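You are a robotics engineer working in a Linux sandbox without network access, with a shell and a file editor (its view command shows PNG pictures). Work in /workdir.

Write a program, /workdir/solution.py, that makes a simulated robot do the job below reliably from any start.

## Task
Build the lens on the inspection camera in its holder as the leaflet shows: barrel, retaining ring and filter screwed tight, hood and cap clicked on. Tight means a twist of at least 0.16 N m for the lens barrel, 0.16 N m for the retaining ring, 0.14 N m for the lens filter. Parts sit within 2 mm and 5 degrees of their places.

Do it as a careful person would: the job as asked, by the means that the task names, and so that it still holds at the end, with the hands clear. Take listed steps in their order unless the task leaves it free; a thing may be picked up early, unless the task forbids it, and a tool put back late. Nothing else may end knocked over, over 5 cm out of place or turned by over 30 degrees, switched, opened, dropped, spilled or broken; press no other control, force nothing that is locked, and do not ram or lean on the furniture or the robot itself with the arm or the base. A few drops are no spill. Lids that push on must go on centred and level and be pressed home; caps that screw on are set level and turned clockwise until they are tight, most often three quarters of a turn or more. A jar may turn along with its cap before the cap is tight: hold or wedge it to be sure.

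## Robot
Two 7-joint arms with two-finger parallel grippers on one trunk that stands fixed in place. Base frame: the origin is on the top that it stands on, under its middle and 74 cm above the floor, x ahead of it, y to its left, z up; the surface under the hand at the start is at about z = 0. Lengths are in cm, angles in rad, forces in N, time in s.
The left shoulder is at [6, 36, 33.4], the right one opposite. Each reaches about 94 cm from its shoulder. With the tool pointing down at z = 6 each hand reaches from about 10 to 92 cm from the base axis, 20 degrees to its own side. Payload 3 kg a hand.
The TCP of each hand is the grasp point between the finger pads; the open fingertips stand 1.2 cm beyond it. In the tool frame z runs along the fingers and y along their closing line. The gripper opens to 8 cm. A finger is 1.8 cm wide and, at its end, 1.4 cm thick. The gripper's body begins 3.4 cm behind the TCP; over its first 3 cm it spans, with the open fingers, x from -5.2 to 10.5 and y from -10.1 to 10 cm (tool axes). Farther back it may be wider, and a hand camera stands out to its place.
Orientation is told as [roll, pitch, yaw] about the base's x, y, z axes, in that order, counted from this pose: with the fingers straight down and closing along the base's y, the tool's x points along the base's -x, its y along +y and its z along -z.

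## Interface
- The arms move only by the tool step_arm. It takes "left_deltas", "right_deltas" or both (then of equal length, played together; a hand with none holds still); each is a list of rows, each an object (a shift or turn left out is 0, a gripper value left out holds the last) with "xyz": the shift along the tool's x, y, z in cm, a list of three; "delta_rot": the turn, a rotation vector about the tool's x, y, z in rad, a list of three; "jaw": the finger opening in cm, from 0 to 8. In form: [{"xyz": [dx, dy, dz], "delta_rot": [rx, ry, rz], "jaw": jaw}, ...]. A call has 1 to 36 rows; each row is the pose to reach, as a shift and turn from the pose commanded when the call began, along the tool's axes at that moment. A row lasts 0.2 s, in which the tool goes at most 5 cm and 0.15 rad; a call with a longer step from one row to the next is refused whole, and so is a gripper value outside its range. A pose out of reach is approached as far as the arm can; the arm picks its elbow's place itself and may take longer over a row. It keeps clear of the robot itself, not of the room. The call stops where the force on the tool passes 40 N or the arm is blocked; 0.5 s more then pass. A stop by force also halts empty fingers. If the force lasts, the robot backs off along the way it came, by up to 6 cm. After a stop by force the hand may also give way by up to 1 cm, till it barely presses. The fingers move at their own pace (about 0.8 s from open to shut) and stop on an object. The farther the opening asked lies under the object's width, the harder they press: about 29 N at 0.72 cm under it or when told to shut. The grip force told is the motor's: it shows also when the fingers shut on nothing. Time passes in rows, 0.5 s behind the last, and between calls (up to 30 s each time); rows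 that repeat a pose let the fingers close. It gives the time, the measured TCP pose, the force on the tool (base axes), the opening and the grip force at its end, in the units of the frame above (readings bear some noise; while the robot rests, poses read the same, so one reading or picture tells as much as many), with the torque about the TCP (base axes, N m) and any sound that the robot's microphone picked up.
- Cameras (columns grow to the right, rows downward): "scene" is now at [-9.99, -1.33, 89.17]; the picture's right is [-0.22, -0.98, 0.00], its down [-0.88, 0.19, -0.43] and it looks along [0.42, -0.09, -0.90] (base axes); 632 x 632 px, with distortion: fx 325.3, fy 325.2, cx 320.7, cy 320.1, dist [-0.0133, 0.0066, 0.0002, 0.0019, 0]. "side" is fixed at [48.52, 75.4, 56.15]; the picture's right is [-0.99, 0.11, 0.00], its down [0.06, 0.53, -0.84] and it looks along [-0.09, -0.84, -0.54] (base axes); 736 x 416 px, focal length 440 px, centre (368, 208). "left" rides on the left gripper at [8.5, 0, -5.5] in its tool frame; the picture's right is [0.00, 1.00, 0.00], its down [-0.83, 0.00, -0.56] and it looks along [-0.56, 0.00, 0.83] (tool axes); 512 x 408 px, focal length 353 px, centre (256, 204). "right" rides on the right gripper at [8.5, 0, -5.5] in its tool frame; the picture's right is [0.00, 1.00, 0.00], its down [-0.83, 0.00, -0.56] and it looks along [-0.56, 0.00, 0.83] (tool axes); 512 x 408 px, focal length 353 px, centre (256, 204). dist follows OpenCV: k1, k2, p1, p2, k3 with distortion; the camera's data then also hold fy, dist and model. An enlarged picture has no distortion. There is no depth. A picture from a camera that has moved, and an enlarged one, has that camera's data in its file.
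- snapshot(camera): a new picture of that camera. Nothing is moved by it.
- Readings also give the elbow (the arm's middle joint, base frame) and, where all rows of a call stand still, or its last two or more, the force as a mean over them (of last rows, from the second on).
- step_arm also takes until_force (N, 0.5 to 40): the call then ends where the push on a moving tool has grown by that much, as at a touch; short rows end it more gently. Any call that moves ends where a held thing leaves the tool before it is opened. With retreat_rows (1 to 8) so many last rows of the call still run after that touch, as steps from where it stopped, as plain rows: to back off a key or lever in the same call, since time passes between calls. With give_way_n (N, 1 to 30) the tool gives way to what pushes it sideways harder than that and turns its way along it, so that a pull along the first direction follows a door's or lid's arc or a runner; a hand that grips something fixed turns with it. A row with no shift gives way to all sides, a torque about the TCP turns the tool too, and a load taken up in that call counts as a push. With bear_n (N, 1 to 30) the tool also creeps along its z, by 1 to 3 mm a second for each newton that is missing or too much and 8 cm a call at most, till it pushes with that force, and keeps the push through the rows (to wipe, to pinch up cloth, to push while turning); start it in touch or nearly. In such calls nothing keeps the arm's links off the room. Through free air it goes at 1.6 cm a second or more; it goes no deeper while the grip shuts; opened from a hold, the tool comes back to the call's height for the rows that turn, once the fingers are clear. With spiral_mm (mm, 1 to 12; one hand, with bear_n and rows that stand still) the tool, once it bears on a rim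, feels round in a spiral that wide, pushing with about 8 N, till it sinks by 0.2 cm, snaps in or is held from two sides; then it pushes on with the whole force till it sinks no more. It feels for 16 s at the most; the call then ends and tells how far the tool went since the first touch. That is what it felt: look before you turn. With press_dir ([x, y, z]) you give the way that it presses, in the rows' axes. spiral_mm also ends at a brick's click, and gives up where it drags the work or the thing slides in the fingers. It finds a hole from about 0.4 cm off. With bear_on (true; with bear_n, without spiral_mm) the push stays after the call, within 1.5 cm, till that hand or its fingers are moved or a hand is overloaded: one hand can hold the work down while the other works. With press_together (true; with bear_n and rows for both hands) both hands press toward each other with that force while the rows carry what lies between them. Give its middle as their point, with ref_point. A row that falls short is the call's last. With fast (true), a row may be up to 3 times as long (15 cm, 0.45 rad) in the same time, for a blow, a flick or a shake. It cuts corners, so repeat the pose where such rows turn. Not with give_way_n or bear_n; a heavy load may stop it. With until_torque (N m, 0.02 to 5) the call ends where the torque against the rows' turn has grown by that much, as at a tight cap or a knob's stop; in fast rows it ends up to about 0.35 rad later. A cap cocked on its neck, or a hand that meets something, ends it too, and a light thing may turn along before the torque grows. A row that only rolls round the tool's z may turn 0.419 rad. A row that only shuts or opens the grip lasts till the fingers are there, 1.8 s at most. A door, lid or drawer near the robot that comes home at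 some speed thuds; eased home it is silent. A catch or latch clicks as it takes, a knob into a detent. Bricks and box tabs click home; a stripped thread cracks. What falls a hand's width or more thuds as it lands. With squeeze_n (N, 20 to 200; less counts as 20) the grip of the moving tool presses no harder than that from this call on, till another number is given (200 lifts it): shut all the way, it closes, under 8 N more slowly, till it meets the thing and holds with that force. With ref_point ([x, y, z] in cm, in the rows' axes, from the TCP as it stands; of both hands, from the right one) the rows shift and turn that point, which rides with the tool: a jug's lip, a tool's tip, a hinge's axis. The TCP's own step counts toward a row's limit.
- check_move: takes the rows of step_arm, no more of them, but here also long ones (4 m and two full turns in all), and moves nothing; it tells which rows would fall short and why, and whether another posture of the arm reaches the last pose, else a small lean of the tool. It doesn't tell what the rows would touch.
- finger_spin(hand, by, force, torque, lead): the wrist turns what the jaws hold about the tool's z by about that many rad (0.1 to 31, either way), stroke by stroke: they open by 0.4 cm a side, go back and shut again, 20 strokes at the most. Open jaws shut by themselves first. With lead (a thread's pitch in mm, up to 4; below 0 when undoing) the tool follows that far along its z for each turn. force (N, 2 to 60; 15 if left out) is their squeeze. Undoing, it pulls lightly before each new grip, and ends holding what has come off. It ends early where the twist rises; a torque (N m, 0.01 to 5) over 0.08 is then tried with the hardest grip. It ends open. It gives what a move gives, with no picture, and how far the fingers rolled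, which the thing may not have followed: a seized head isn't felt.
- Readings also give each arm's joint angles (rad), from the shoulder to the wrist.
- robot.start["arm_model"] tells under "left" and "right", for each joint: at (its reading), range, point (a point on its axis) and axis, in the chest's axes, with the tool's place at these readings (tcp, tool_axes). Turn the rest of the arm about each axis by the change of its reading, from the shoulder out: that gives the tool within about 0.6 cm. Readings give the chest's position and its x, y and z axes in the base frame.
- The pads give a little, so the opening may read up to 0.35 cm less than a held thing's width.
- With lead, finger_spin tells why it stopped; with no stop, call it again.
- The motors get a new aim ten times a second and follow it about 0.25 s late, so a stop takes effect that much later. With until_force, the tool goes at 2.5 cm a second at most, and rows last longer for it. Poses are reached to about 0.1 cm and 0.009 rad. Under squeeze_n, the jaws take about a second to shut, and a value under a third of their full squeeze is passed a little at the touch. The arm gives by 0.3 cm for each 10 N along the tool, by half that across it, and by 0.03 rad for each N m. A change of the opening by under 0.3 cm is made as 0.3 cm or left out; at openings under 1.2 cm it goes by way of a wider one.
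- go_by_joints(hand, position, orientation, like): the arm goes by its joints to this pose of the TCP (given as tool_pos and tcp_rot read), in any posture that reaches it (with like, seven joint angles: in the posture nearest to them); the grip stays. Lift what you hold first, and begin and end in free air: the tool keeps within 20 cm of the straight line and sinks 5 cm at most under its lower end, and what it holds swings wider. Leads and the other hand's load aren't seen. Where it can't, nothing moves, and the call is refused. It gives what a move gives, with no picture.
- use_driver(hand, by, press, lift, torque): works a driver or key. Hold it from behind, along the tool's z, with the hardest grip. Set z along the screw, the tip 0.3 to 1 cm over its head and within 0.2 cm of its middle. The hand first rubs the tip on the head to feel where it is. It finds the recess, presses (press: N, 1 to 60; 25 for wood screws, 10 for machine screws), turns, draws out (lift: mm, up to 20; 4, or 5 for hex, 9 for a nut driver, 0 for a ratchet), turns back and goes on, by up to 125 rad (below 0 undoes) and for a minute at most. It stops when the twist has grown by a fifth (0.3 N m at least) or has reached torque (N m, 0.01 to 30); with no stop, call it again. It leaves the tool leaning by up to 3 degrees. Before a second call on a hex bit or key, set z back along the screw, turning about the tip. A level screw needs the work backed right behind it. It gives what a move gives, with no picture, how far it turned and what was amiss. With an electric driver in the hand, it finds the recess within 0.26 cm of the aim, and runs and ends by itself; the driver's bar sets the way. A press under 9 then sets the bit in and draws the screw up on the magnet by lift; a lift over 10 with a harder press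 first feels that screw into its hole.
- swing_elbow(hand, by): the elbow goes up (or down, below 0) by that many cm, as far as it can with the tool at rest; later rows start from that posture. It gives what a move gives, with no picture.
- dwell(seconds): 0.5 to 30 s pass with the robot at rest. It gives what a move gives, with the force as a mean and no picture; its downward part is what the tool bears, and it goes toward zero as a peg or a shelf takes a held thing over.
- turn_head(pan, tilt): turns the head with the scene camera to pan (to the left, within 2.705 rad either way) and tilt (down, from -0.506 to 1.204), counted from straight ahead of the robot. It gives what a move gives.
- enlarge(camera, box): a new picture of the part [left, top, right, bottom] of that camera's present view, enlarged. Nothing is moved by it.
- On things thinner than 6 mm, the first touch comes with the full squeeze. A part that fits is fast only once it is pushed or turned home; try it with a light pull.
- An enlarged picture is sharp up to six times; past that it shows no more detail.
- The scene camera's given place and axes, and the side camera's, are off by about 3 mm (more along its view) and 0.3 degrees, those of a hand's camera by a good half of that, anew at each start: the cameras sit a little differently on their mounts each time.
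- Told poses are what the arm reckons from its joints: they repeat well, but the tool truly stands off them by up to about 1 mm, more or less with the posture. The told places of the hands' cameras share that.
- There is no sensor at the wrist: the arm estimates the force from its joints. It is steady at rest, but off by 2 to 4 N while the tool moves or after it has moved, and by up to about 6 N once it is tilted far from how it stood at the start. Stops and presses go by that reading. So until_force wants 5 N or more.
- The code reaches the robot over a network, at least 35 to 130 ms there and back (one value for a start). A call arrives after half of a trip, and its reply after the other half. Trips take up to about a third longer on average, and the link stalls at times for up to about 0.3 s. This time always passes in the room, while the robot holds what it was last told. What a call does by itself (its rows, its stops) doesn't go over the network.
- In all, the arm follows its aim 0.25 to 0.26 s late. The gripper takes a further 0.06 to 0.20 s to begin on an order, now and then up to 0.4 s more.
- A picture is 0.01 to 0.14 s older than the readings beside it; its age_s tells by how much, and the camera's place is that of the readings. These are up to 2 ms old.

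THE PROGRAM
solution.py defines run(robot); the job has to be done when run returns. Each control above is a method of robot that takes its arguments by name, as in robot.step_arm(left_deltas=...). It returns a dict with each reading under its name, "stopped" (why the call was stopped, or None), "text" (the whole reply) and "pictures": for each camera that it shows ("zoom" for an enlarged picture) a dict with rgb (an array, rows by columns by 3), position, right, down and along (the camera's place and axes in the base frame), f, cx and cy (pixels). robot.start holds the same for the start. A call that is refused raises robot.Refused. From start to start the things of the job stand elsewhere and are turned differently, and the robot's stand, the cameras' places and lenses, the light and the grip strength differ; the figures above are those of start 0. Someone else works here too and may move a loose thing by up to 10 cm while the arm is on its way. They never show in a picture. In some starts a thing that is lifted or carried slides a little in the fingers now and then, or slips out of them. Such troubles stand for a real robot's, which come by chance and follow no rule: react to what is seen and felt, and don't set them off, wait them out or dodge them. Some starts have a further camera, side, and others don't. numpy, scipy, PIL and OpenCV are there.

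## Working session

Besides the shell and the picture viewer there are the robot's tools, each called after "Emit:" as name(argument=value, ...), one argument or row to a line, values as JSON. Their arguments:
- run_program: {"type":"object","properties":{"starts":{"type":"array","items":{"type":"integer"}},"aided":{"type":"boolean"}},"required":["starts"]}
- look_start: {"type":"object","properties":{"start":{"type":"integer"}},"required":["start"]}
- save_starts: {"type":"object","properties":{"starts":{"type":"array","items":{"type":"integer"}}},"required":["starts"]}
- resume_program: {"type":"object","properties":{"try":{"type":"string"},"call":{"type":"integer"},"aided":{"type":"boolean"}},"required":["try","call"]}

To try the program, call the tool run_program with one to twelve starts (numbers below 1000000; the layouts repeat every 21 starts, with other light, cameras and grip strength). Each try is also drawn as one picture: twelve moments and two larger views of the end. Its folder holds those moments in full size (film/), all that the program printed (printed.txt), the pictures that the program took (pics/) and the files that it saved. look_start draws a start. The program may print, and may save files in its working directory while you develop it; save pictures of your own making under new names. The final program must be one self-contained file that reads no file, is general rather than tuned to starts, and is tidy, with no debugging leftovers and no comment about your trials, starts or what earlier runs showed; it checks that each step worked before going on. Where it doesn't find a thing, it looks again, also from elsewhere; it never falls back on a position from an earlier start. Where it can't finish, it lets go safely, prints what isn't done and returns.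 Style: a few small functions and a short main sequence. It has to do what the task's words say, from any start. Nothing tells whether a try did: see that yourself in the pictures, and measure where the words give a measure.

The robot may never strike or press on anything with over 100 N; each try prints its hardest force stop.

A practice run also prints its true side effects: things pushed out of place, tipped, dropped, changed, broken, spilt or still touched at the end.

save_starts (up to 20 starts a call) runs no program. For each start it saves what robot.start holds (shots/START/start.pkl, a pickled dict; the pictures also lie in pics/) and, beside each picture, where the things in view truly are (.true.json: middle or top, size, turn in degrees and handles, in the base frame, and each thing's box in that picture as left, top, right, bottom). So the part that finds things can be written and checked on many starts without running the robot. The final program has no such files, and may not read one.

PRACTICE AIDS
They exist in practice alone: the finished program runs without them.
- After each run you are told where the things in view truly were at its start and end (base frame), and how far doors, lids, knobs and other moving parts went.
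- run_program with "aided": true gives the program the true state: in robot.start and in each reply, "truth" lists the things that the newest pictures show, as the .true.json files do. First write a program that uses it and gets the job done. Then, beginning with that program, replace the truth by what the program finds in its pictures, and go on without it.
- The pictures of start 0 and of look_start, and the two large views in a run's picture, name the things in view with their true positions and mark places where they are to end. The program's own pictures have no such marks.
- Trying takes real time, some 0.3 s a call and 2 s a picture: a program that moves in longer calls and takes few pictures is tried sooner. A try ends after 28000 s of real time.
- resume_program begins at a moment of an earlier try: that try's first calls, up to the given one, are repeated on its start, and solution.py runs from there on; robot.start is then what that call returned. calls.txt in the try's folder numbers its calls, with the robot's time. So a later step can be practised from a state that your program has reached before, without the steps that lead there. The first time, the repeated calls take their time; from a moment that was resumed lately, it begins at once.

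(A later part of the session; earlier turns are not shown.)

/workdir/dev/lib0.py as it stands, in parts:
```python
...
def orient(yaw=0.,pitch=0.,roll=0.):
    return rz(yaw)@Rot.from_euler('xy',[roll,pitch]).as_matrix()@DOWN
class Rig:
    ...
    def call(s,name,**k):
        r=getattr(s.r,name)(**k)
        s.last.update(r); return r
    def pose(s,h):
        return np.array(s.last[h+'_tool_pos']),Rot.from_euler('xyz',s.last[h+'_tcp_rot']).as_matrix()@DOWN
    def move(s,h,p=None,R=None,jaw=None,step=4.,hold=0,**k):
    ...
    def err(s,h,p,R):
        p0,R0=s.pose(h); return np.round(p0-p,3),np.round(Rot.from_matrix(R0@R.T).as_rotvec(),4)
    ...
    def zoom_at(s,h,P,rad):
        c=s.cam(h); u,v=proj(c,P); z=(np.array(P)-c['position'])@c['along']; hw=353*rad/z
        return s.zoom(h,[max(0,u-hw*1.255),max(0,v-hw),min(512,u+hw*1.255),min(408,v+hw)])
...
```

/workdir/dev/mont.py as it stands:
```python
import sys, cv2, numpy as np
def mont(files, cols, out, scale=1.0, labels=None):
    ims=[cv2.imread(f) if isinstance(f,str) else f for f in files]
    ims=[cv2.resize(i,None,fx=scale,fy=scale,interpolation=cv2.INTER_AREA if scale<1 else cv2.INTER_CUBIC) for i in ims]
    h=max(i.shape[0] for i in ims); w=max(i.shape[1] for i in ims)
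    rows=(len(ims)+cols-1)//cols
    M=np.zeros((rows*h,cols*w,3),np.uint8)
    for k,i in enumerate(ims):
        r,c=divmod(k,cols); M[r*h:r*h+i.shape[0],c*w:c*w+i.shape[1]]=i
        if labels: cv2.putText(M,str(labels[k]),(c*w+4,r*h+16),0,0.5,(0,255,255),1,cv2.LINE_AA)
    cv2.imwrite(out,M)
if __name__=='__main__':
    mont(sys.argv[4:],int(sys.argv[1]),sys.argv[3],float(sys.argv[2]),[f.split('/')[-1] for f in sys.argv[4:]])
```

View /workdir/out/l.png

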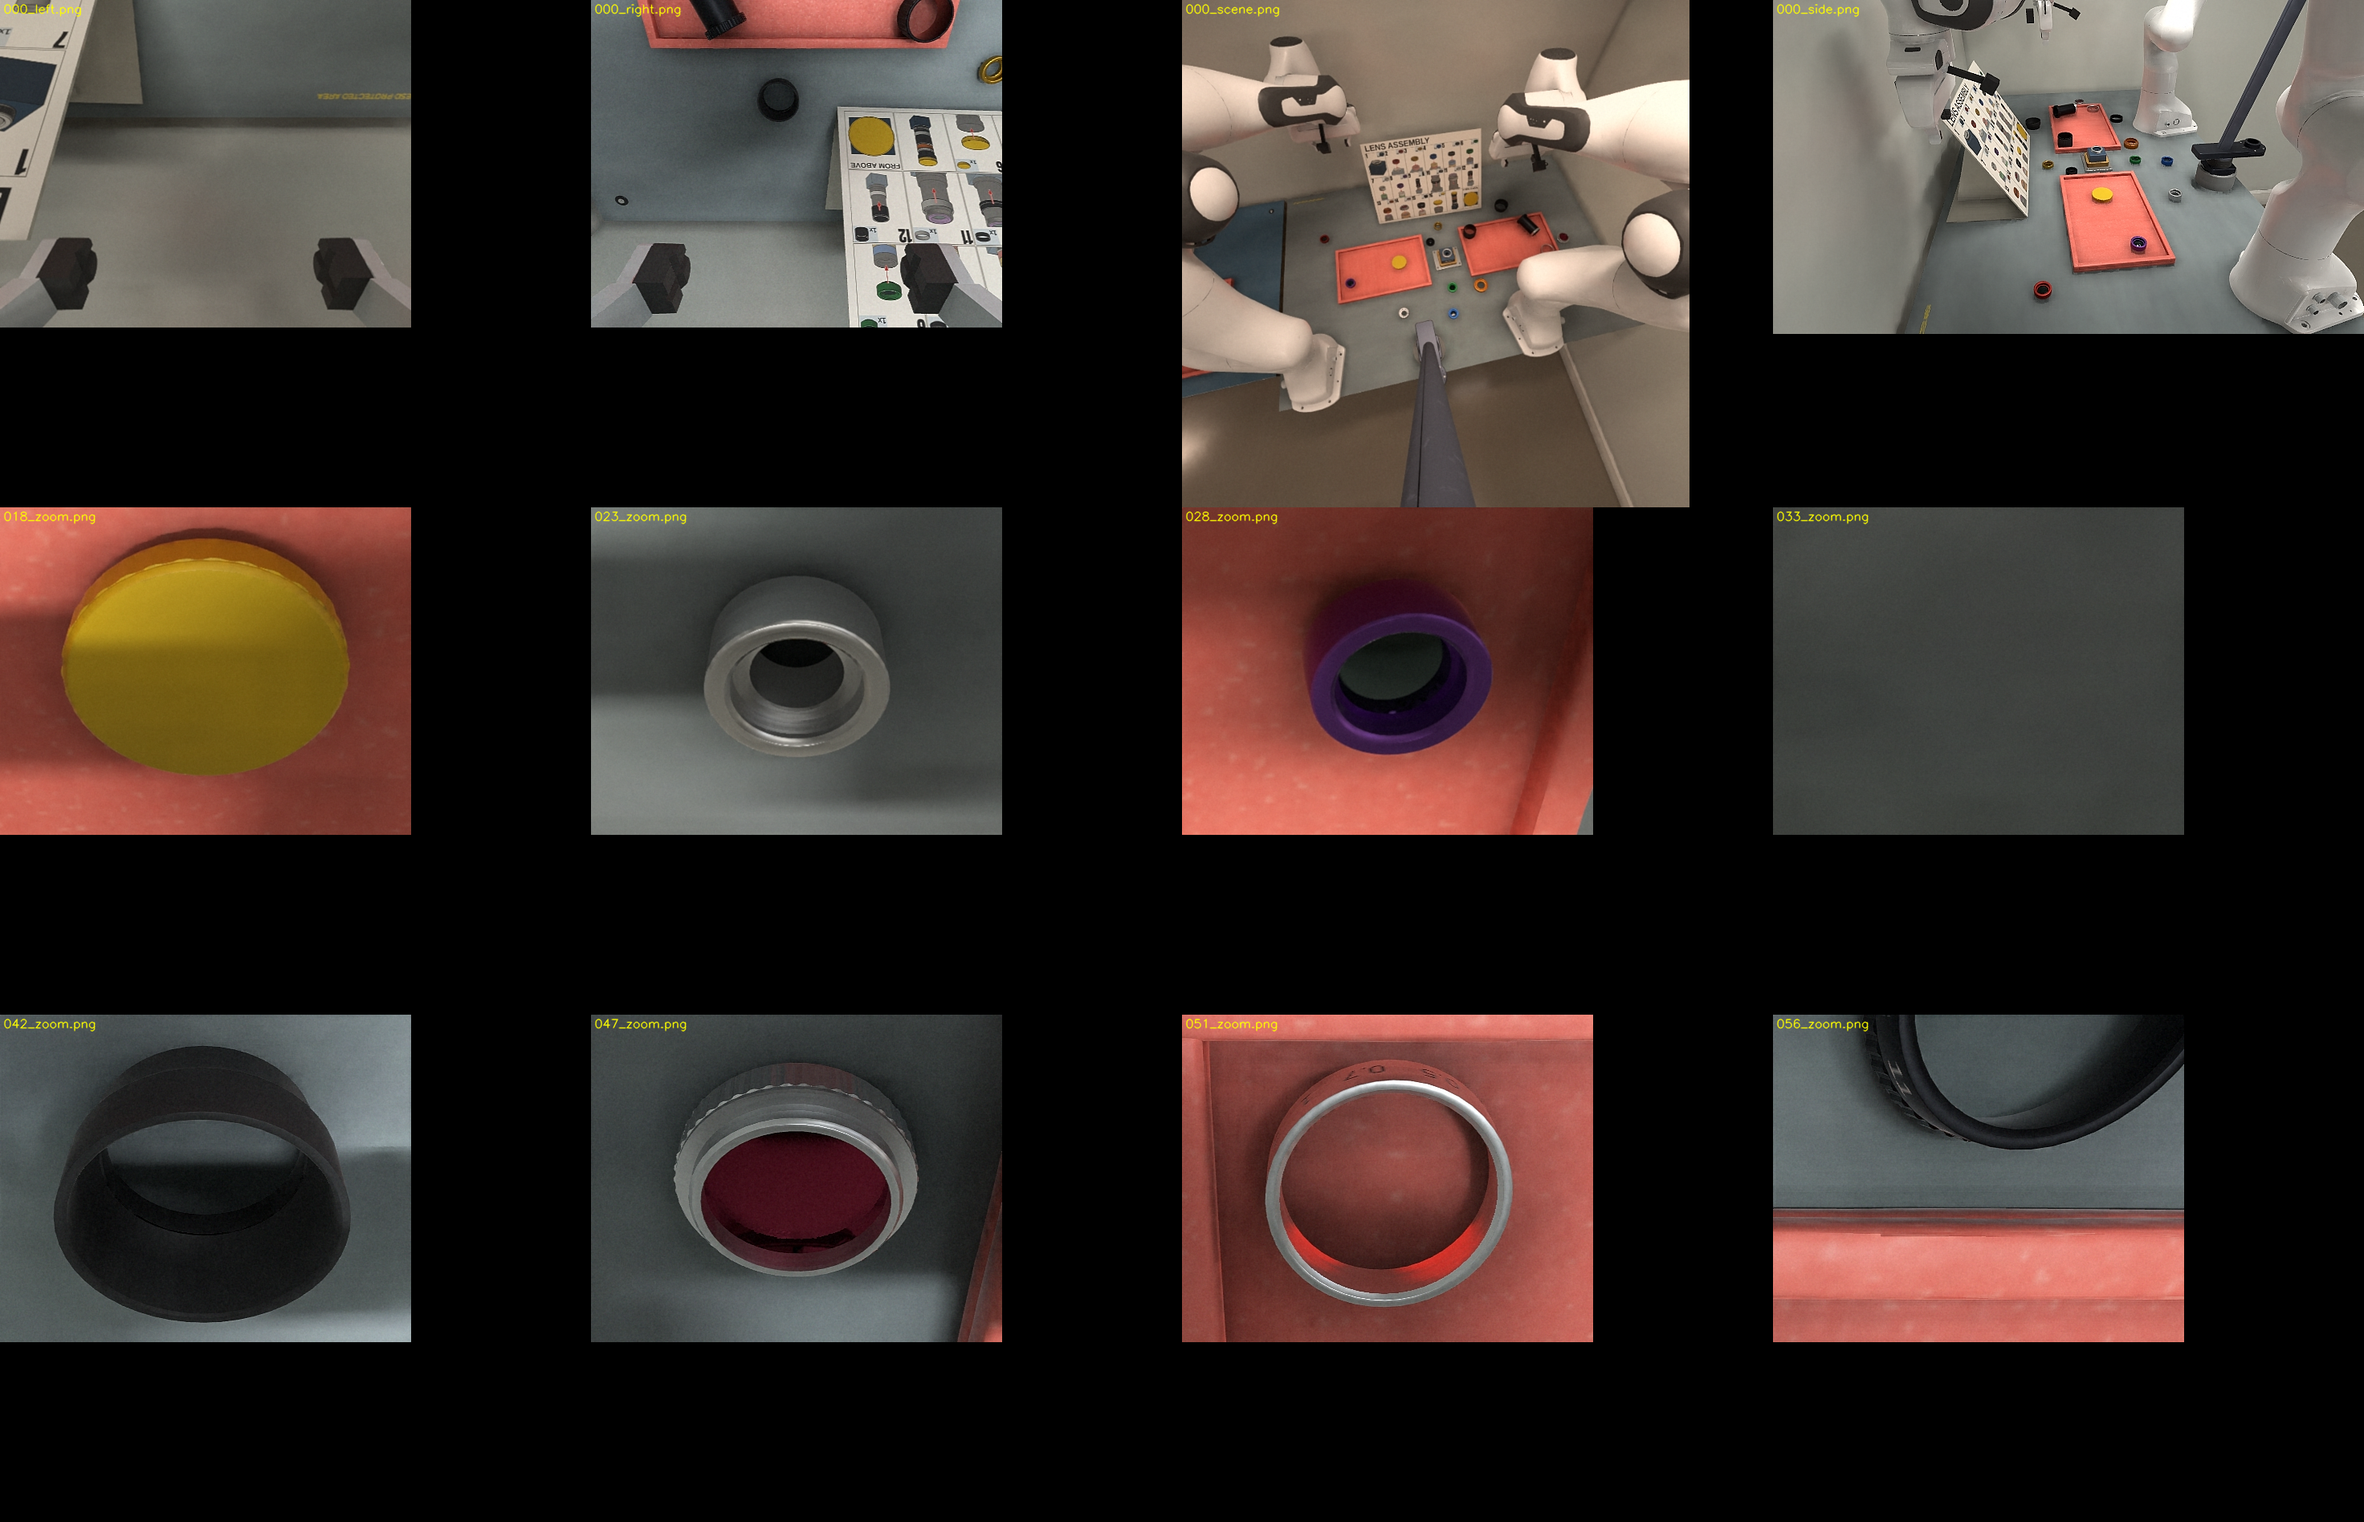

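```bash
cd /workdir; cat > dev/e1.py <<'E'
def run(robot):
    g=Rig(robot)
    h='right'
    g.move(h,[35,-35,20],orient())
    def chk(h,pts):
        p0,R0=g.pose(h)
        rows=[{'xyz':list(R0.T@(np.array(p)-p0)),'delta_rot':list(Rot.from_matrix(R0.T@R).as_rotvec())} for p,R in pts]
        r=robot.check_move(**{h+'_deltas':rows}); return r
    for yaw in (0,-45,-90,-135,45,90,135):
        r=chk(h,[([25,-42,15],orient(math.radians(yaw))),([18.1,-42,10],orient(math.radians(yaw))),([18.1,-42,1.3],orient(math.radians(yaw)))])
        print(yaw,r['text'])
    print(r.keys())
    h='left'
    g.move(h,[40,20,30],orient())
    g.move(h,[30,0,15],orient())
    def raw(rows,**k):
        r=g.call('step_arm',left_deltas=rows,**k); print(rows[-1],len(rows),r['left_tool_pos'],r['left_tcp_rot'],r['left_ft_force'],r['clock'])
    for i in range(4): raw([{'xyz':[0,0,0]}])
    r=g.call('dwell',seconds=1); print(r['left_tool_pos'],r['left_ft_force'])
    for i in range(8): raw([{'xyz':[0.02,0,0]}])
    for i in range(8): raw([{'xyz':[-0.02,0,0]}])
    for i in range(6): raw([{'xyz':[0,0.03,0]}]*3)
    for i in range(6): raw([{'xyz':[0,0,0.3]}])
    for i in range(3): raw([{'xyz':[0,0,-0.3]}])
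    for i in range(3): raw([{'xyz':[0,0,0.1*k]} for k in range(1,11)],until_force=5)
    for i in range(3): raw([{'xyz':[0,0,-0.1*k]} for k in range(1,11)])
E
cat dev/lib0.py dev/e1.py > solution.py
```

```text
(no output)
```

Emit:
run_program(
  starts=[0],
)

```text
start 0: the program ran to its end; ended at 58 s after 52 calls; force stops 0; side effects: none; picture: runs/005_start0/film.png
truly, at the start (base frame, cm): rear lens cell middle [48.9, 31.8, 0.7], turned 146.0 degrees; short spacer middle [45.3, -12.6, 0.6], turned -172.0 degrees; second lens cell middle [9.9, -10.2, 0.8], turned -55.0 degrees; aperture stop middle [38.8, -8.2, 0.7], turned -129.0 degrees; third lens cell middle [19.1, -12.1, 0.7], turned -47.0 degrees; long spacer middle [13.6, 6.1, 0.9], turned 151.0 degrees; front lens cell middle [28.0, 22.9, 1.6], turned 147.0 degrees; iris ring middle [18.1, -42.0, 0.7], turned -3.0 degrees; scale ring middle [25.5, -50.3, 1.4], turned -52.0 degrees; focus ring middle [39.0, -23.7, 2.6], turned 153.0 degrees; lens barrel middle [36.6, -46.7, 3.0], turned -155.0 degrees; retaining ring middle [17.7, -22.2, 1.0], turned -25.0 degrees; lens filter middle [29.7, -58.9, 0.7], turned -177.0 degrees; lens hood middle [48.9, -39.8, 1.3], turned 0.0 degrees; dust cap middle [32.4, 4.8, 1.5], turned 18.0 degrees; kit tray middle [32.0, -37.3, 0.9], turned -90.0 degrees
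truly, at the end (base frame, cm): rear lens cell middle [48.9, 31.8, 0.7], turned 146.0 degrees; short spacer middle [45.3, -12.6, 0.6], turned -172.0 degrees; second lens cell middle [9.9, -10.2, 0.8], turned -55.0 degrees; aperture stop middle [38.8, -8.2, 0.7], turned -129.0 degrees; third lens cell middle [19.1, -12.1, 0.7], turned -47.0 degrees; long spacer middle [13.6, 6.1, 0.9], turned 151.0 degrees; front lens cell middle [28.0, 22.9, 1.6], turned 147.0 degrees; iris ring middle [18.1, -42.0, 0.7], turned -3.0 degrees; scale ring middle [25.5, -50.3, 1.4], turned -52.0 degrees; focus ring middle [39.0, -23.7, 2.6], turned 153.0 degrees; lens barrel middle [36.6, -46.7, 3.0], turned -155.0 degrees; retaining ring middle [17.7, -22.2, 1.0], turned -25.0 degrees; lens filter middle [29.7, -58.9, 0.7], turned -177.0 degrees; lens hood middle [48.9, -39.8, 1.3], turned 0.0 degrees; dust cap middle [32.4, 4.8, 1.5], turned 18.0 degrees; inspection camera middle [30.8, -12.8, 3.0], turned -90.0 degrees
.0] 19.0
{'xyz': [0.02, 0, 0]} 1 [29.82, 0.05, 15.01] [0.0, 0.0, 0.0] [2.2, -0.9, 0.0] 19.9
{'xyz': [-0.02, 0, 0]} 1 [29.83, 0.05, 15.02] [0.0, 0.0, 0.0] [2.2, -0.8, 0.0] 20.7
{'xyz': [-0.02, 0, 0]} 1 [29.93, 0.03, 14.99] [0.0, 0.0, 0.0] [1.5, -0.4, -0.2] 21.6
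{'xyz': [-0.02, 0, 0]} 1 [29.92, 0.04, 14.99] [0.0, 0.0, 0.0] [1.5, -0.4, -0.2] 22.4
{'xyz': [-0.02, 0, 0]} 1 [29.92, 0.04, 14.99] [0.0, 0.0, 0.0] [1.5, -0.5, -0.2] 23.3
{'xyz': [-0.02, 0, 0]} 1 [29.93, 0.04, 14.99] [0.0, 0.0, 0.0] [1.5, -0.4, -0.1] 24.1
{'xyz': [-0.02, 0, 0]} 1 [29.93, 0.04, 14.99] [0.0, 0.0, 0.0] [1.6, -0.5, -0.2] 25.0
{'xyz': [-0.02, 0, 0]} 1 [30.01, 0.01, 14.97] [0.0, 0.0, 0.0] [0.9, -0.2, -0.3] 25.8
{'xyz': [-0.02, 0, 0]} 1 [30.0, 0.02, 14.96] [0.0, 0.0, 0.0] [1.0, -0.2, -0.4] 26.7
{'xyz': [0, 0.03, 0]} 3 [30.0, 0.02, 14.96] [0.0, 0.0, 0.0] [1.1, -0.2, -0.4] 27.9
{'xyz': [0, 0.03, 0]} 3 [30.03, 0.08, 14.99] [0.0, 0.0, 0.0] [1.0, -0.5, -0.2] 29.2
{'xyz': [0, 0.03, 0]} 3 [30.03, 0.09, 14.99] [0.0, 0.0, 0.0] [1.0, -0.5, -0.1] 30.4
{'xyz': [0, 0.03, 0]} 3 [30.03, 0.08, 14.99] [0.0, 0.0, 0.0] [1.0, -0.4, 0.0] 31.6
{'xyz': [0, 0.03, 0]} 3 [30.07, 0.21, 15.0] [0.0, 0.0, 0.0] [1.0, -1.0, -0.4] 32.9
{'xyz': [0, 0.03, 0]} 3 [30.06, 0.2, 15.0] [0.0, 0.0, 0.0] [1.0, -0.9, -0.3] 34.1
{'xyz': [0, 0, 0.3]} 1 [30.0, 0.21, 14.71] [0.0, 0.0, 0.0] [1.1, -0.1, 0.6] 35.0
{'xyz': [0, 0, 0.3]} 1 [30.03, 0.22, 14.4] [0.0, 0.0, 0.0] [0.8, -0.3, 1.6] 35.8
{'xyz': [0, 0, 0.3]} 1 [30.01, 0.24, 14.13] [0.0, 0.0, 0.0] [0.9, 0.6, 2.1] 36.7
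{'xyz': [0, 0, 0.3]} 1 [30.01, 0.2, 13.79] [0.0, 0.0, 0.0] [1.5, 0.1, 2.0] 37.5
{'xyz': [0, 0, 0.3]} 1 [30.03, 0.2, 13.54] [0.0, 0.0, 0.0] [1.3, 0.0, 2.1] 38.4
{'xyz': [0, 0, 0.3]} 1 [30.03, 0.18, 13.19] [0.0, 0.0, 0.0] [1.4, 0.3, 2.3] 39.2
{'xyz': [0, 0, -0.3]} 1 [30.03, 0.2, 13.52] [0.0, 0.0, 0.0] [1.2, 0.0, -0.1] 40.1
{'xyz': [0, 0, -0.3]} 1 [30.01, 0.2, 13.81] [0.0, 0.0, 0.0] [1.2, 0.8, 0.0] 40.9
{'xyz': [0, 0, -0.3]} 1 [30.02, 0.22, 14.1] [0.0, 0.0, -0.002] [0.7, 0.8, -0.1] 41.8
{'xyz': [0, 0, 1.0]} 10 [30.01, 0.19, 13.1] [0.0, 0.0, 0.0] [1.8, 1.2, 3.1] 44.4
{'xyz': [0, 0, 1.0]} 10 [30.04, 0.2, 12.08] [0.0, 0.0, 0.0] [1.3, 0.6, 2.4] 47.0
{'xyz': [0, 0, 1.0]} 10 [30.01, 0.19, 11.11] [0.0, 0.0, -0.002] [1.8, 1.6, 1.9] 49.7
{'xyz': [0, 0, -1.0]} 10 [30.03, 0.22, 12.15] [0.0, 0.0, 0.0] [2.4, 1.5, -2.1] 52.3
{'xyz': [0, 0, -1.0]} 10 [29.98, 0.23, 13.12] [0.0, 0.0, 0.0] [1.3, 0.9, -0.7] 55.0
{'xyz': [0, 0, -1.0]} 10 [29.98, 0.24, 14.13] [0.0, 0.0, 0.0] [0.3, 1.2, -0.1] 57.6
```

```bash
cd /workdir; head -42 runs/005_start0/printed.txt | cut -c1-420; python3 -c "
import json,glob
for i in range(21):
    S=set()
    for f in glob.glob(f'shots/{i}/pics/*.true.json'):
        for t in json.load(open(f))['things']:
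            if t['name'] in('inspection camera','leaflet','kit tray') or 'tray' in t['name'] or 'hold' in t['name']: S.add(str((t['name'],t['centre'],t['size'],t['yaw'])))
    print(i,S)
"
```

```text
0 right hand would fall short: row 1, 2, 3 (row 1: the arm would meet the robot's body; short by 9.7 cm and 0.0 rad; no clear posture reaches the last pose from here)
-45 right hand would fall short: row 1, 2, 3 (row 1: the arm would meet the robot's body; short by 9.7 cm and 0.576 rad; no clear posture reaches the last pose from here)
-90 right hand would fall short: row 1, 2, 3 (row 1: the arm would meet the robot's body; short by 9.7 cm and 1.152 rad; no clear posture reaches the last pose from here)
-135 right hand would fall short: row 1, 2, 3 (row 1: the arm would meet the robot's body; short by 9.6 cm and 1.728 rad; no clear posture reaches the last pose from here)
45 right hand would fall short: row 1, 2, 3 (row 1: the arm would meet the robot's body; short by 9.7 cm and 0.576 rad; no clear posture reaches the last pose from here)
90 right hand would fall short: row 1, 2, 3 (row 1: the arm would meet the robot's body; short by 9.7 cm and 1.152 rad; no clear posture reaches the last pose from here)
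135 right hand would fall short: row 1, 2, 3 (row 1: the arm would meet the robot's body; short by 9.7 cm and 1.728 rad; no clear posture reaches the last pose from here; it does with the tool turned by [0.0, 0.524, 0.0] rad about the base axes)
dict_keys(['stopped', 'text', 'right hand would fall short', 'pictures'])
{'xyz': [0, 0, 0]} 1 [30.01, 0.05, 14.98] [0.0, 0.0, 0.0] [1.2, 0.0, -0.1] 8.9
{'xyz': [0, 0, 0]} 1 [30.03, 0.01, 15.01] [0.0, 0.0, 0.0] [1.4, 0.1, -0.1] 9.7
{'xyz': [0, 0, 0]} 1 [30.03, 0.01, 15.01] [0.0, 0.0, 0.0] [1.3, 0.2, -0.1] 10.6
{'xyz': [0, 0, 0]} 1 [30.03, 0.01, 15.01] [0.0, 0.0, 0.0] [1.4, 0.2, -0.2] 11.5
[30.03, 0.01, 15.01] [1.3, 0.2, -0.2]
{'xyz': [0.02, 0, 0]} 1 [30.03, 0.01, 15.01] [0.0, 0.0, 0.0] [1.4, 0.2, -0.2] 13.9
{'xyz': [0.02, 0, 0]} 1 [30.03, 0.01, 15.01] [0.0, 0.0, 0.0] [1.3, 0.1, -0.1] 14.8
{'xyz': [0.02, 0, 0]} 1 [29.92, 0.02, 15.0] [0.0, 0.0, 0.0] [1.7, -0.5, 0.0] 15.6
{'xyz': [0.02, 0, 0]} 1 [29.93, 0.01, 15.0] [0.0, 0.0, 0.0] [1.7, -0.5, 0.0] 16.5
{'xyz': [0.02, 0, 0]} 1 [29.92, 0.01, 15.0] [0.0, 0.0, 0.0] [1.8, -0.5, 0.0] 17.3
{'xyz': [0.02, 0, 0]} 1 [29.93, 0.02, 15.0] [0.0, 0.0, 0.0] [1.8, -0.5, 0.0] 18.2
{'xyz': [0.02, 0, 0]} 1 [29.93, 0.02, 15.0] [0.0, 0.0, 0.0] [1.8, -0.5, 0.0] 19.0
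{'xyz': [0.02, 0, 0]} 1 [29.82, 0.05, 15.01] [0.0, 0.0, 0.0] [2.2, -0.9, 0.0] 19.9
{'xyz': [-0.02, 0, 0]} 1 [29.83, 0.05, 15.02] [0.0, 0.0, 0.0] [2.2, -0.8, 0.0] 20.7
{'xyz': [-0.02, 0, 0]} 1 [29.93, 0.03, 14.99] [0.0, 0.0, 0.0] [1.5, -0.4, -0.2] 21.6
{'xyz': [-0.02, 0, 0]} 1 [29.92, 0.04, 14.99] [0.0, 0.0, 0.0] [1.5, -0.4, -0.2] 22.4
{'xyz': [-0.02, 0, 0]} 1 [29.92, 0.04, 14.99] [0.0, 0.0, 0.0] [1.5, -0.5, -0.2] 23.3
{'xyz': [-0.02, 0, 0]} 1 [29.93, 0.04, 14.99] [0.0, 0.0, 0.0] [1.5, -0.4, -0.1] 24.1
{'xyz': [-0.02, 0, 0]} 1 [29.93, 0.04, 14.99] [0.0, 0.0, 0.0] [1.6, -0.5, -0.2] 25.0
{'xyz': [-0.02, 0, 0]} 1 [30.01, 0.01, 14.97] [0.0, 0.0, 0.0] [0.9, -0.2, -0.3] 25.8
{'xyz': [-0.02, 0, 0]} 1 [30.0, 0.02, 14.96] [0.0, 0.0, 0.0] [1.0, -0.2, -0.4] 26.7
{'xyz': [0, 0.03, 0]} 3 [30.0, 0.02, 14.96] [0.0, 0.0, 0.0] [1.1, -0.2, -0.4] 27.9
{'xyz': [0, 0.03, 0]} 3 [30.03, 0.08, 14.99] [0.0, 0.0, 0.0] [1.0, -0.5, -0.2] 29.2
{'xyz': [0, 0.03, 0]} 3 [30.03, 0.09, 14.99] [0.0, 0.0, 0.0] [1.0, -0.5, -0.1] 30.4
{'xyz': [0, 0.03, 0]} 3 [30.03, 0.08, 14.99] [0.0, 0.0, 0.0] [1.0, -0.4, 0.0] 31.6
{'xyz': [0, 0.03, 0]} 3 [30.07, 0.21, 15.0] [0.0, 0.0, 0.0] [1.0, -1.0, -0.4] 32.9
{'xyz': [0, 0.03, 0]} 3 [30.06, 0.2, 15.0] [0.0, 0.0, 0.0] [1.0, -0.9, -0.3] 34.1
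{'xyz': [0, 0, 0.3]} 1 [30.0, 0.21, 14.71] [0.0, 0.0, 0.0] [1.1, -0.1, 0.6] 35.0
{'xyz': [0, 0, 0.3]} 1 [30.03, 0.22, 14.4] [0.0, 0.0, 0.0] [0.8, -0.3, 1.6] 35.8
{'xyz': [0, 0, 0.3]} 1 [30.01, 0.24, 14.13] [0.0, 0.0, 0.0] [0.9, 0.6, 2.1] 36.7
{'xyz': [0, 0, 0.3]} 1 [30.01, 0.2, 13.79] [0.0, 0.0, 0.0] [1.5, 0.1, 2.0] 37.5
{'xyz': [0, 0, 0.3]} 1 [30.03, 0.2, 13.54] [0.0, 0.0, 0.0] [1.3, 0.0, 2.1] 38.4
{'xyz': [0, 0, 0.3]} 1 [30.03, 0.18, 13.19] [0.0, 0.0, 0.0] [1.4, 0.3, 2.3] 39.2
{'xyz': [0, 0, -0.3]} 1 [30.03, 0.2, 13.52] [0.0, 0.0, 0.0] [1.2, 0.0, -0.1] 40.1
0 {"('kit tray', [32.0, -37.3, 0.9], [35.0, 21.0, 1.7], -90.0)"}
1 {"('kit tray', [32.0, 31.2, 0.9], [33.0, 21.0, 1.7], -90.0)"}
2 {"('leaflet', [58.3, 1.1, 13.3], [42.0, 19.3, 26.5], -96.0)"}
3 {"('leaflet', [59.2, 3.0, 13.3], [42.0, 19.3, 26.5], -85.0)"}
4 {"('leaflet', [57.9, -2.6, 13.3], [42.0, 19.3, 26.5], -92.0)"}
5 {"('leaflet', [54.6, 8.0, 13.3], [42.0, 19.3, 26.5], -92.0)"}
6 {"('leaflet', [59.5, -1.1, 13.3], [42.0, 19.3, 26.5], -89.0)"}
7 {"('leaflet', [59.3, -12.8, 13.3], [42.0, 19.3, 26.5], -96.0)"}
8 {"('kit tray', [34.8, -40.7, 0.9], [35.0, 21.0, 1.7], -87.0)"}
9 {"('kit tray', [35.1, 30.7, 0.9], [33.0, 21.0, 1.7], -99.0)"}
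10 {"('leaflet', [55.1, 0.2, 13.3], [42.0, 19.3, 26.5], -92.0)"}
11 {"('leaflet', [60.5, -10.5, 13.3], [42.0, 19.3, 26.5], -91.0)"}
12 {"('leaflet', [57.4, 8.1, 13.3], [42.0, 19.3, 26.5], -92.0)"}
13 {"('leaflet', [60.4, 14.3, 13.3], [42.0, 19.3, 26.5], -91.0)"}
14 {"('leaflet', [60.2, -1.7, 13.3], [42.0, 19.3, 26.5], -92.0)"}
15 {"('leaflet', [60.6, -7.6, 13.3], [42.0, 19.3, 26.5], -93.0)"}
16 {"('leaflet', [58.5, -1.2, 13.3], [42.0, 19.3, 26.5], -91.0)"}
17 {"('leaflet', [60.5, -7.2, 13.3], [42.0, 19.3, 26.5], -88.0)"}
18 {"('leaflet', [56.2, -7.2, 13.3], [42.0, 19.3, 26.5], -88.0)"}
19 {"('leaflet', [60.5, 7.4, 13.3], [42.0, 19.3, 26.5], -90.0)"}
20 {"('leaflet', [52.0, -14.5, 13.3], [42.0, 19.3, 26.5], -87.0)"}
```

```bash
cd /workdir; cat > dev/e1.py <<'E'
def look_pose(cam_pos,target,up=(0,0,-1)):
    """tool pose whose camera is at cam_pos and looks at target; picture's down is toward -up"""
    al=np.array(target,float)-cam_pos; al/=np.linalg.norm(al)
    dn=-np.array(up,float); dn-=al*(dn@al); dn/=np.linalg.norm(dn)
    rt=np.cross(dn,al); a=0.5974
    C=np.array([[0,1,0],[-math.cos(a),0,-math.sin(a)],[-math.sin(a),0,math.cos(a)]]).T
    R=np.stack([rt,dn,al],1)@C.T
    return cam_pos-R@[8.5,0,-5.5],R
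def run(robot):
    g=Rig(robot)
    T={t['name']:t for t in robot.start['truth']}
    plan={(63,23):[('right',['iris ring','scale ring','focus ring','lens filter','third lens cell','short spacer']),('left',['rear lens cell','second lens cell','aperture stop','dust cap'])],
          (56,22):[('right',['lens hood','retaining ring']),('left',['long spacer'])]}[tuple(int(v) for v in robot.start['left_tool_pos'][:2])]
    for h,names in plan:
        o='left' if h=='right' else 'right'; s=1 if h=='left' else -1
        g.move(h,[38,s*30,36],orient()); g.move(o,[38,-s*30,36],orient())
        show=np.array([36,s*8,26.])
        p,R=look_pose(show+[0,-s*26,-1.2],show+[0,0,-1.2])
        g.move(o,p+[0,-s*8,0],R); g.move(o,p,R); print(g.err(o,p,R))
        for n in names:
            t=T[n]; c=np.array(t['centre'])
            g.move(h,[c[0],c[1],20],orient(),jaw=8)
            r=robot.snapshot(camera=h)
            for q in r['truth']: T[q['name']]=q
            t=T[n]; c=np.array(t['centre']); top=t['foot_top_z'][1]; foot=t['foot_top_z'][0]
            z=max(top-0.6,foot+0.2)+1.2
            if n in('retaining ring','lens filter'): z=foot+1.2+0.25
            g.move(h,[c[0],c[1],z+3],orient(),jaw=t['size'][0]+1.2,hold=2)
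            g.move(h,[c[0],c[1],z],orient(),step=1,until_force=8)
            r=g.move(h,jaw=0,squeeze_n=20,hold=0); pg=g.pose(h)[0]
            print(n,t['size'],'gap',r[h+'_finger_gap'],r[h+'_grasp_force'],pg)
            g.move(h,[c[0],c[1],20],orient())
            g.move(h,show,orient(s*-math.pi/2))
            P=g.pose(h)[0]+[0,0,c[2]-pg[2]]
            g.zoom_at(o,P,2.6); g.zoom_at(h,P,3.2)
            g.move(h,show+[0,0,14],orient(s*-math.pi/2)); P=g.pose(h)[0]+[0,0,c[2]-pg[2]]
            g.zoom_at(o,P,2.6)
            g.move(h,[c[0],c[1],20],orient()); g.move(h,pg+[0,0,2],orient()); g.move(h,pg,orient(),step=1,until_force=8)
            g.move(h,jaw=t['size'][0]+1.2); g.move(h,[c[0],c[1],20],orient())
        g.move(o,p+[0,-s*12,8],R)
E
cat dev/lib0.py dev/e1.py > solution.py
```

```text
(no output)
```

Emit:
run_program(
  starts=[15,18],
  aided=true,
)

```text
start 15: the program ran to its end; ended at 256 s after 170 calls; force stops 0; side effects: none; picture: runs/006_start15/film.png
truly, at the start (base frame, cm): rear lens cell middle [37.9, 18.7, 1.5], turned 43.0 degrees; short spacer middle [26.8, -2.5, 1.4], turned 5.0 degrees; second lens cell middle [46.9, 29.1, 0.8], turned 118.0 degrees; aperture stop middle [46.1, 4.6, 0.7], turned 111.0 degrees; third lens cell middle [17.0, -8.5, 0.7], turned -94.0 degrees; long spacer middle [26.6, 21.8, 1.7], turned 81.0 degrees; front lens cell middle [8.6, 19.9, 0.8], turned 69.0 degrees; iris ring middle [47.1, -36.6, 0.7], turned -65.0 degrees; scale ring middle [35.9, -62.1, 0.6], turned 171.0 degrees; focus ring middle [41.4, -11.8, 1.8], turned 154.0 degrees; lens barrel middle [17.4, -21.0, 2.2], turned -113.0 degrees; retaining ring middle [32.2, -41.9, 1.8], turned 49.0 degrees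; lens filter middle [52.0, -47.4, 0.7], turned -179.0 degrees; lens hood middle [25.6, -32.0, 2.1], turned -65.0 degrees; dust cap middle [12.9, 3.1, 0.7], turned -140.0 degrees; leaflet middle [60.6, -7.6, 13.3], turned -93.0 degrees
truly, at the end (base frame, cm): rear lens cell middle [37.9, 18.7, 1.5], turned 43.0 degrees; short spacer middle [26.8, -2.5, 1.4], turned 6.0 degrees; second lens cell middle [46.8, 29.2, 0.8], turned 118.0 degrees; aperture stop middle [46.1, 4.6, 0.7], turned 111.0 degrees; third lens cell middle [16.9, -8.4, 0.7], turned -95.0 degrees; long spacer middle [26.6, 21.8, 1.7], turned 81.0 degrees; front lens cell middle [8.6, 19.9, 0.8], turned 69.0 degrees; iris ring middle [47.1, -36.6, 0.7], turned -65.0 degrees; scale ring middle [35.9, -62.0, 0.6], turned 171.0 degrees; focus ring middle [41.4, -11.9, 1.8], turned 153.0 degrees; lens barrel middle [17.4, -21.0, 2.2], turned -113.0 degrees; retaining ring middle [32.2, -41.9, 1.8], turned 49.0 degrees; lens filter middle [52.1, -47.6, 0.7], turned -179.0 degrees; lens hood middle [25.6, -32.0, 2.1], turned -65.0 degrees; dust cap middle [12.9, 3.1, 0.7], turned -140.0 degrees; kit tray middle [31.9, 11.0, 0.9], turned -89.0 degrees
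(array([ 0.   , -0.041,  0.056]), array([ 0.0094,  0.004 , -0.002 ]))
iris ring [4.7, 4.7, 1.4] gap 4.64 20.0 [ 47.13 -36.6    1.97]
scale ring [4.7, 4.7, 1.2] gap 4.57 20.6 [ 35.91 -62.09   1.84]
focus ring [4.7, 4.7, 3.6] gap 4.61 19.3 [ 41.37 -11.86   4.22]
lens filter [4.7, 4.7, 1.4] gap 4.64 19.5 [ 51.98 -47.45   1.48]
third lens cell [3.4, 3.4, 1.4] gap 3.31 20.4 [16.98 -8.46  2.04]
STOP stopped in row 4 (right hand): the force on the tool changed by as much as was asked; the commanded pose now lies on the row's line, as far along as the tool got
short spacer [3.4, 3.4, 1.2] gap 3.28 19.8 [26.79 -2.45  2.93]
(array([-0.06 , -0.009, -0.074]), array([-0.0044, -0.0028, -0.0039]))
rear lens cell [3.4, 3.4, 1.4] gap 3.28 19.9 [37.96 18.72  2.76]
second lens cell [3.4, 3.4, 1.6] gap 3.31 20.2 [46.92 29.12  2.19]
aperture stop [3.4, 3.4, 1.3] gap 3.28 18.4 [46.07  4.63  1.89]
dust cap [5.3, 5.3, 1.3] gap 0.0 0.0 [12.87  3.09  3.65]

start 18: the program ran to its end; ended at 94 s after 58 calls; force stops 3, the hardest at 40 N; side effects: pressed on wallx+ with the arm or base; picture: runs/006_start18/film.png
truly, at the start (base frame, cm): rear lens cell middle [24.3, 25.7, 1.5], turned 144.0 degrees; short spacer middle [32.7, 26.0, 1.4], turned -142.0 degrees; second lens cell middle [31.4, 49.4, 0.8], turned 95.0 degrees; aperture stop middle [33.8, 31.9, 1.5], turned 25.0 degrees; third lens cell middle [13.6, 20.8, 0.7], turned -47.0 degrees; long spacer middle [48.3, 29.2, 0.9], turned -139.0 degrees; front lens cell middle [17.2, 8.4, 0.8], turned -149.0 degrees; iris ring middle [38.4, -45.9, 0.7], turned 177.0 degrees; scale ring middle [39.1, -9.9, 1.4], turned -102.0 degrees; focus ring middle [36.8, -30.6, 2.6], turned 52.0 degrees; lens barrel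 middle [14.5, -5.4, 2.2], turned -88.0 degrees; retaining ring middle [40.4, -1.8, 1.0], turned -142.0 degrees; lens filter middle [25.5, -33.7, 1.5], turned 142.0 degrees; lens hood middle [45.6, -38.0, 1.3], turned -77.0 degrees; dust cap middle [36.2, 15.4, 1.5], turned -90.0 degrees; leaflet middle [56.2, -7.2, 13.3], turned -88.0 degrees
truly, at the end (base frame, cm): rear lens cell middle [24.3, 25.7, 1.5], turned 144.0 degrees; short spacer middle [32.7, 26.0, 1.4], turned -142.0 degrees; second lens cell middle [31.4, 49.4, 0.8], turned 95.0 degrees; aperture stop middle [33.8, 31.9, 1.5], turned 25.0 degrees; third lens cell middle [13.6, 20.8, 0.7], turned -47.0 degrees; long spacer middle [48.3, 29.2, 0.9], turned -139.0 degrees; front lens cell middle [17.2, 8.4, 0.8], turned -149.0 degrees; iris ring middle [38.4, -45.9, 0.7], turned 177.0 degrees; scale ring middle [39.1, -9.7, 1.4], turned -101.0 degrees; focus ring middle [36.9, -30.4, 2.6], turned 52.0 degrees; lens barrel middle [14.5, -5.4, 2.2], turned -88.0 degrees; retaining ring middle [40.0, 0.5, 1.0], turned -111.0 degrees; lens filter middle [25.6, -33.5, 1.5], turned 142.0 degrees; lens hood middle [45.6, -37.9, 1.3], turned -78.0 degrees; dust cap middle [36.2, 15.4, 1.5], turned -90.0 degrees; kit tray middle [32.0, 26.2, 0.9], turned -90.0 degrees
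(array([-0.07 ,  0.039,  0.036]), array([-0.0006,  0.0051,  0.0044]))
lens hood [5.4, 5.4, 2.6] gap 5.27 19.2 [ 45.6  -37.97   3.19]
STOP stopped in row 3 (right hand): the force on the tool passed its limit at 40 N (the readings are from after the stop); the commanded pose is now the measured one
STOP stopped in row 17 (right hand): the force on the tool changed by as much as was asked; the commanded pose now lies on the row's line, as far along as the tool got
retaining ring [4.7, 4.7, 2.0] gap 3.94 19.5 [40.52 -2.05  2.9 ]
STOP stopped in row 5 (left hand): the force on the tool passed its limit at 40 N (the readings are from after the stop); the commanded pose is now the measured one
STOP stopped in row 2 (right hand): the force on the tool passed its limit at 40 N (the readings are from after the stop) (hand on the other arm); the commanded pose is now the measured one
STOP stopped in row 2 (right hand): the force on the tool changed by as much as was asked (hand on the other arm); the commanded pose now lies on the row's line, as far along as the tool got
STOP stopped in row 8 (right hand): the arm was blocked (forearm on something outside); the commanded pose is now the measured one
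STOP stopped in row 3 (right hand): the arm was blocked (forearm on something outside); the commanded pose is now the measured one
(array([  1.21 , -13.809,   3.056]), array([-0.3572,  0.3414, -0.6645]))
long spacer [3.4, 3.4, 1.8] gap 3.25 18.9 [48.29 29.22  2.44]
STOP stopped in row 3 (right hand): the arm was blocked (forearm on something outside); the commanded pose is now the measured one
```

```bash
cd /workdir; a=($(ls runs/006_start15/pics/*zoom.png)); b=($(ls runs/006_start18/pics/*zoom.png)); echo ${#a[@]} ${#b[@]}; python3 dev/mont.py 6 0.62 out/l.png ${a[@]:0:27} ${b[@]:0:6}
```

```text
30 9
```

View /workdir/out/l.png

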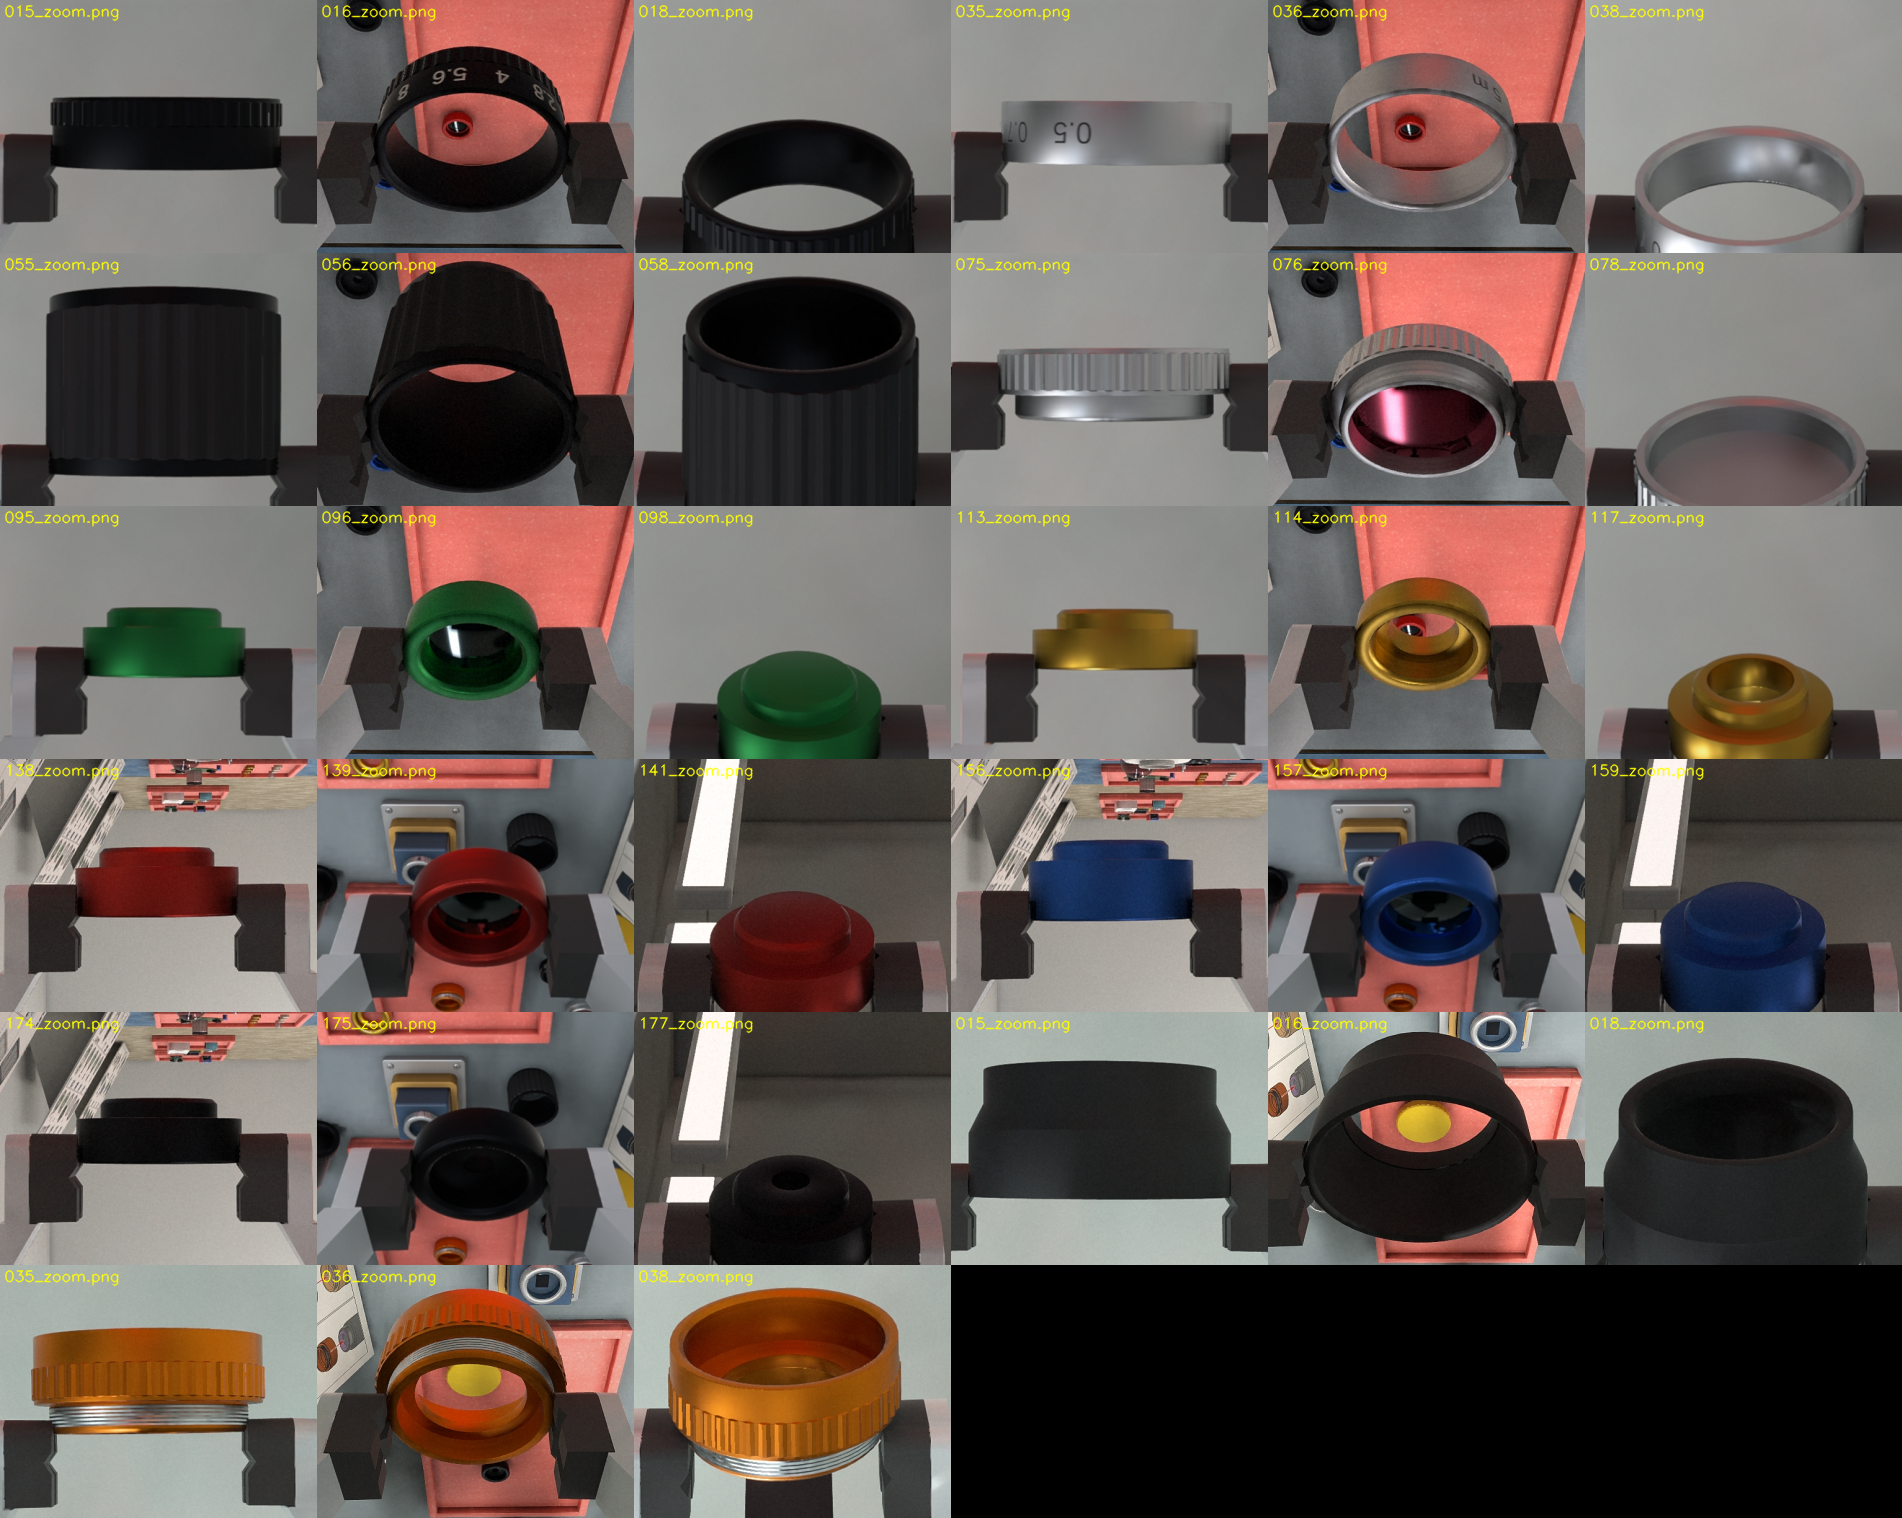

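```bash
cd /workdir; cat > dev/util.py <<'E'
import json, cv2, numpy as np, glob
def load(f):
    c=json.load(open(f.replace('.png','.json')))
    c={k:(np.array(v) if isinstance(v,list) else v) for k,v in c.items()}
    c['rgb']=cv2.imread(f)[:,:,::-1].copy(); return c
E
python3 - <<'E'
import sys; sys.path.insert(0,'dev')
from util import *
from mont import mont
L=[('iris','15/pics/015',-8),('scale','15/pics/035',-8),('focus','15/pics/055',-8),('filter','15/pics/075',-8),('third','15/pics/095',-8),('short','15/pics/113',-8),('hood','18/pics/015',-8),('ret','18/pics/035',-8),('apert','15/pics/174',8)]
out=[]
for n,f,y in L:
    c=load(f'runs/006_start{f}_zoom.png')
    S=100; xs=np.arange(-3,3,1/S)+36; zs=26-np.arange(-.3,4.3,1/S)
    X,Z=np.meshgrid(xs,zs); P=np.stack([X,X*0+y,Z],-1)
    d=P-c['position']; z=d@c['along']
    u=c['cx']+c['f']*(d@c['right'])/z; v=c['cy']+c['f']*(d@c['down'])/z
    im=cv2.remap(c['rgb'][:,:,::-1],u.astype('f4')-.5,v.astype('f4')-.5,cv2.INTER_CUBIC)
    g=im.astype(float); bg=np.median(g[-60:-30,250:350].reshape(-1,3),0) if n not in('focus',) else np.median(g[300:330,30:45].reshape(-1,3),0)
    im=(255*(im/255.)**.6).astype('u1')
    for k in range(0,600,50): im[:,k]=im[:,k]*.6+np.array([0,100,0])
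    for k in range(30,460,50): im[k]=im[k]*.6+np.array([0,100,0])
    out.append(im)
mont(out,3,'out/l.png',1.0,[l[0] for l in L])
E
```

```text
(no output)
```

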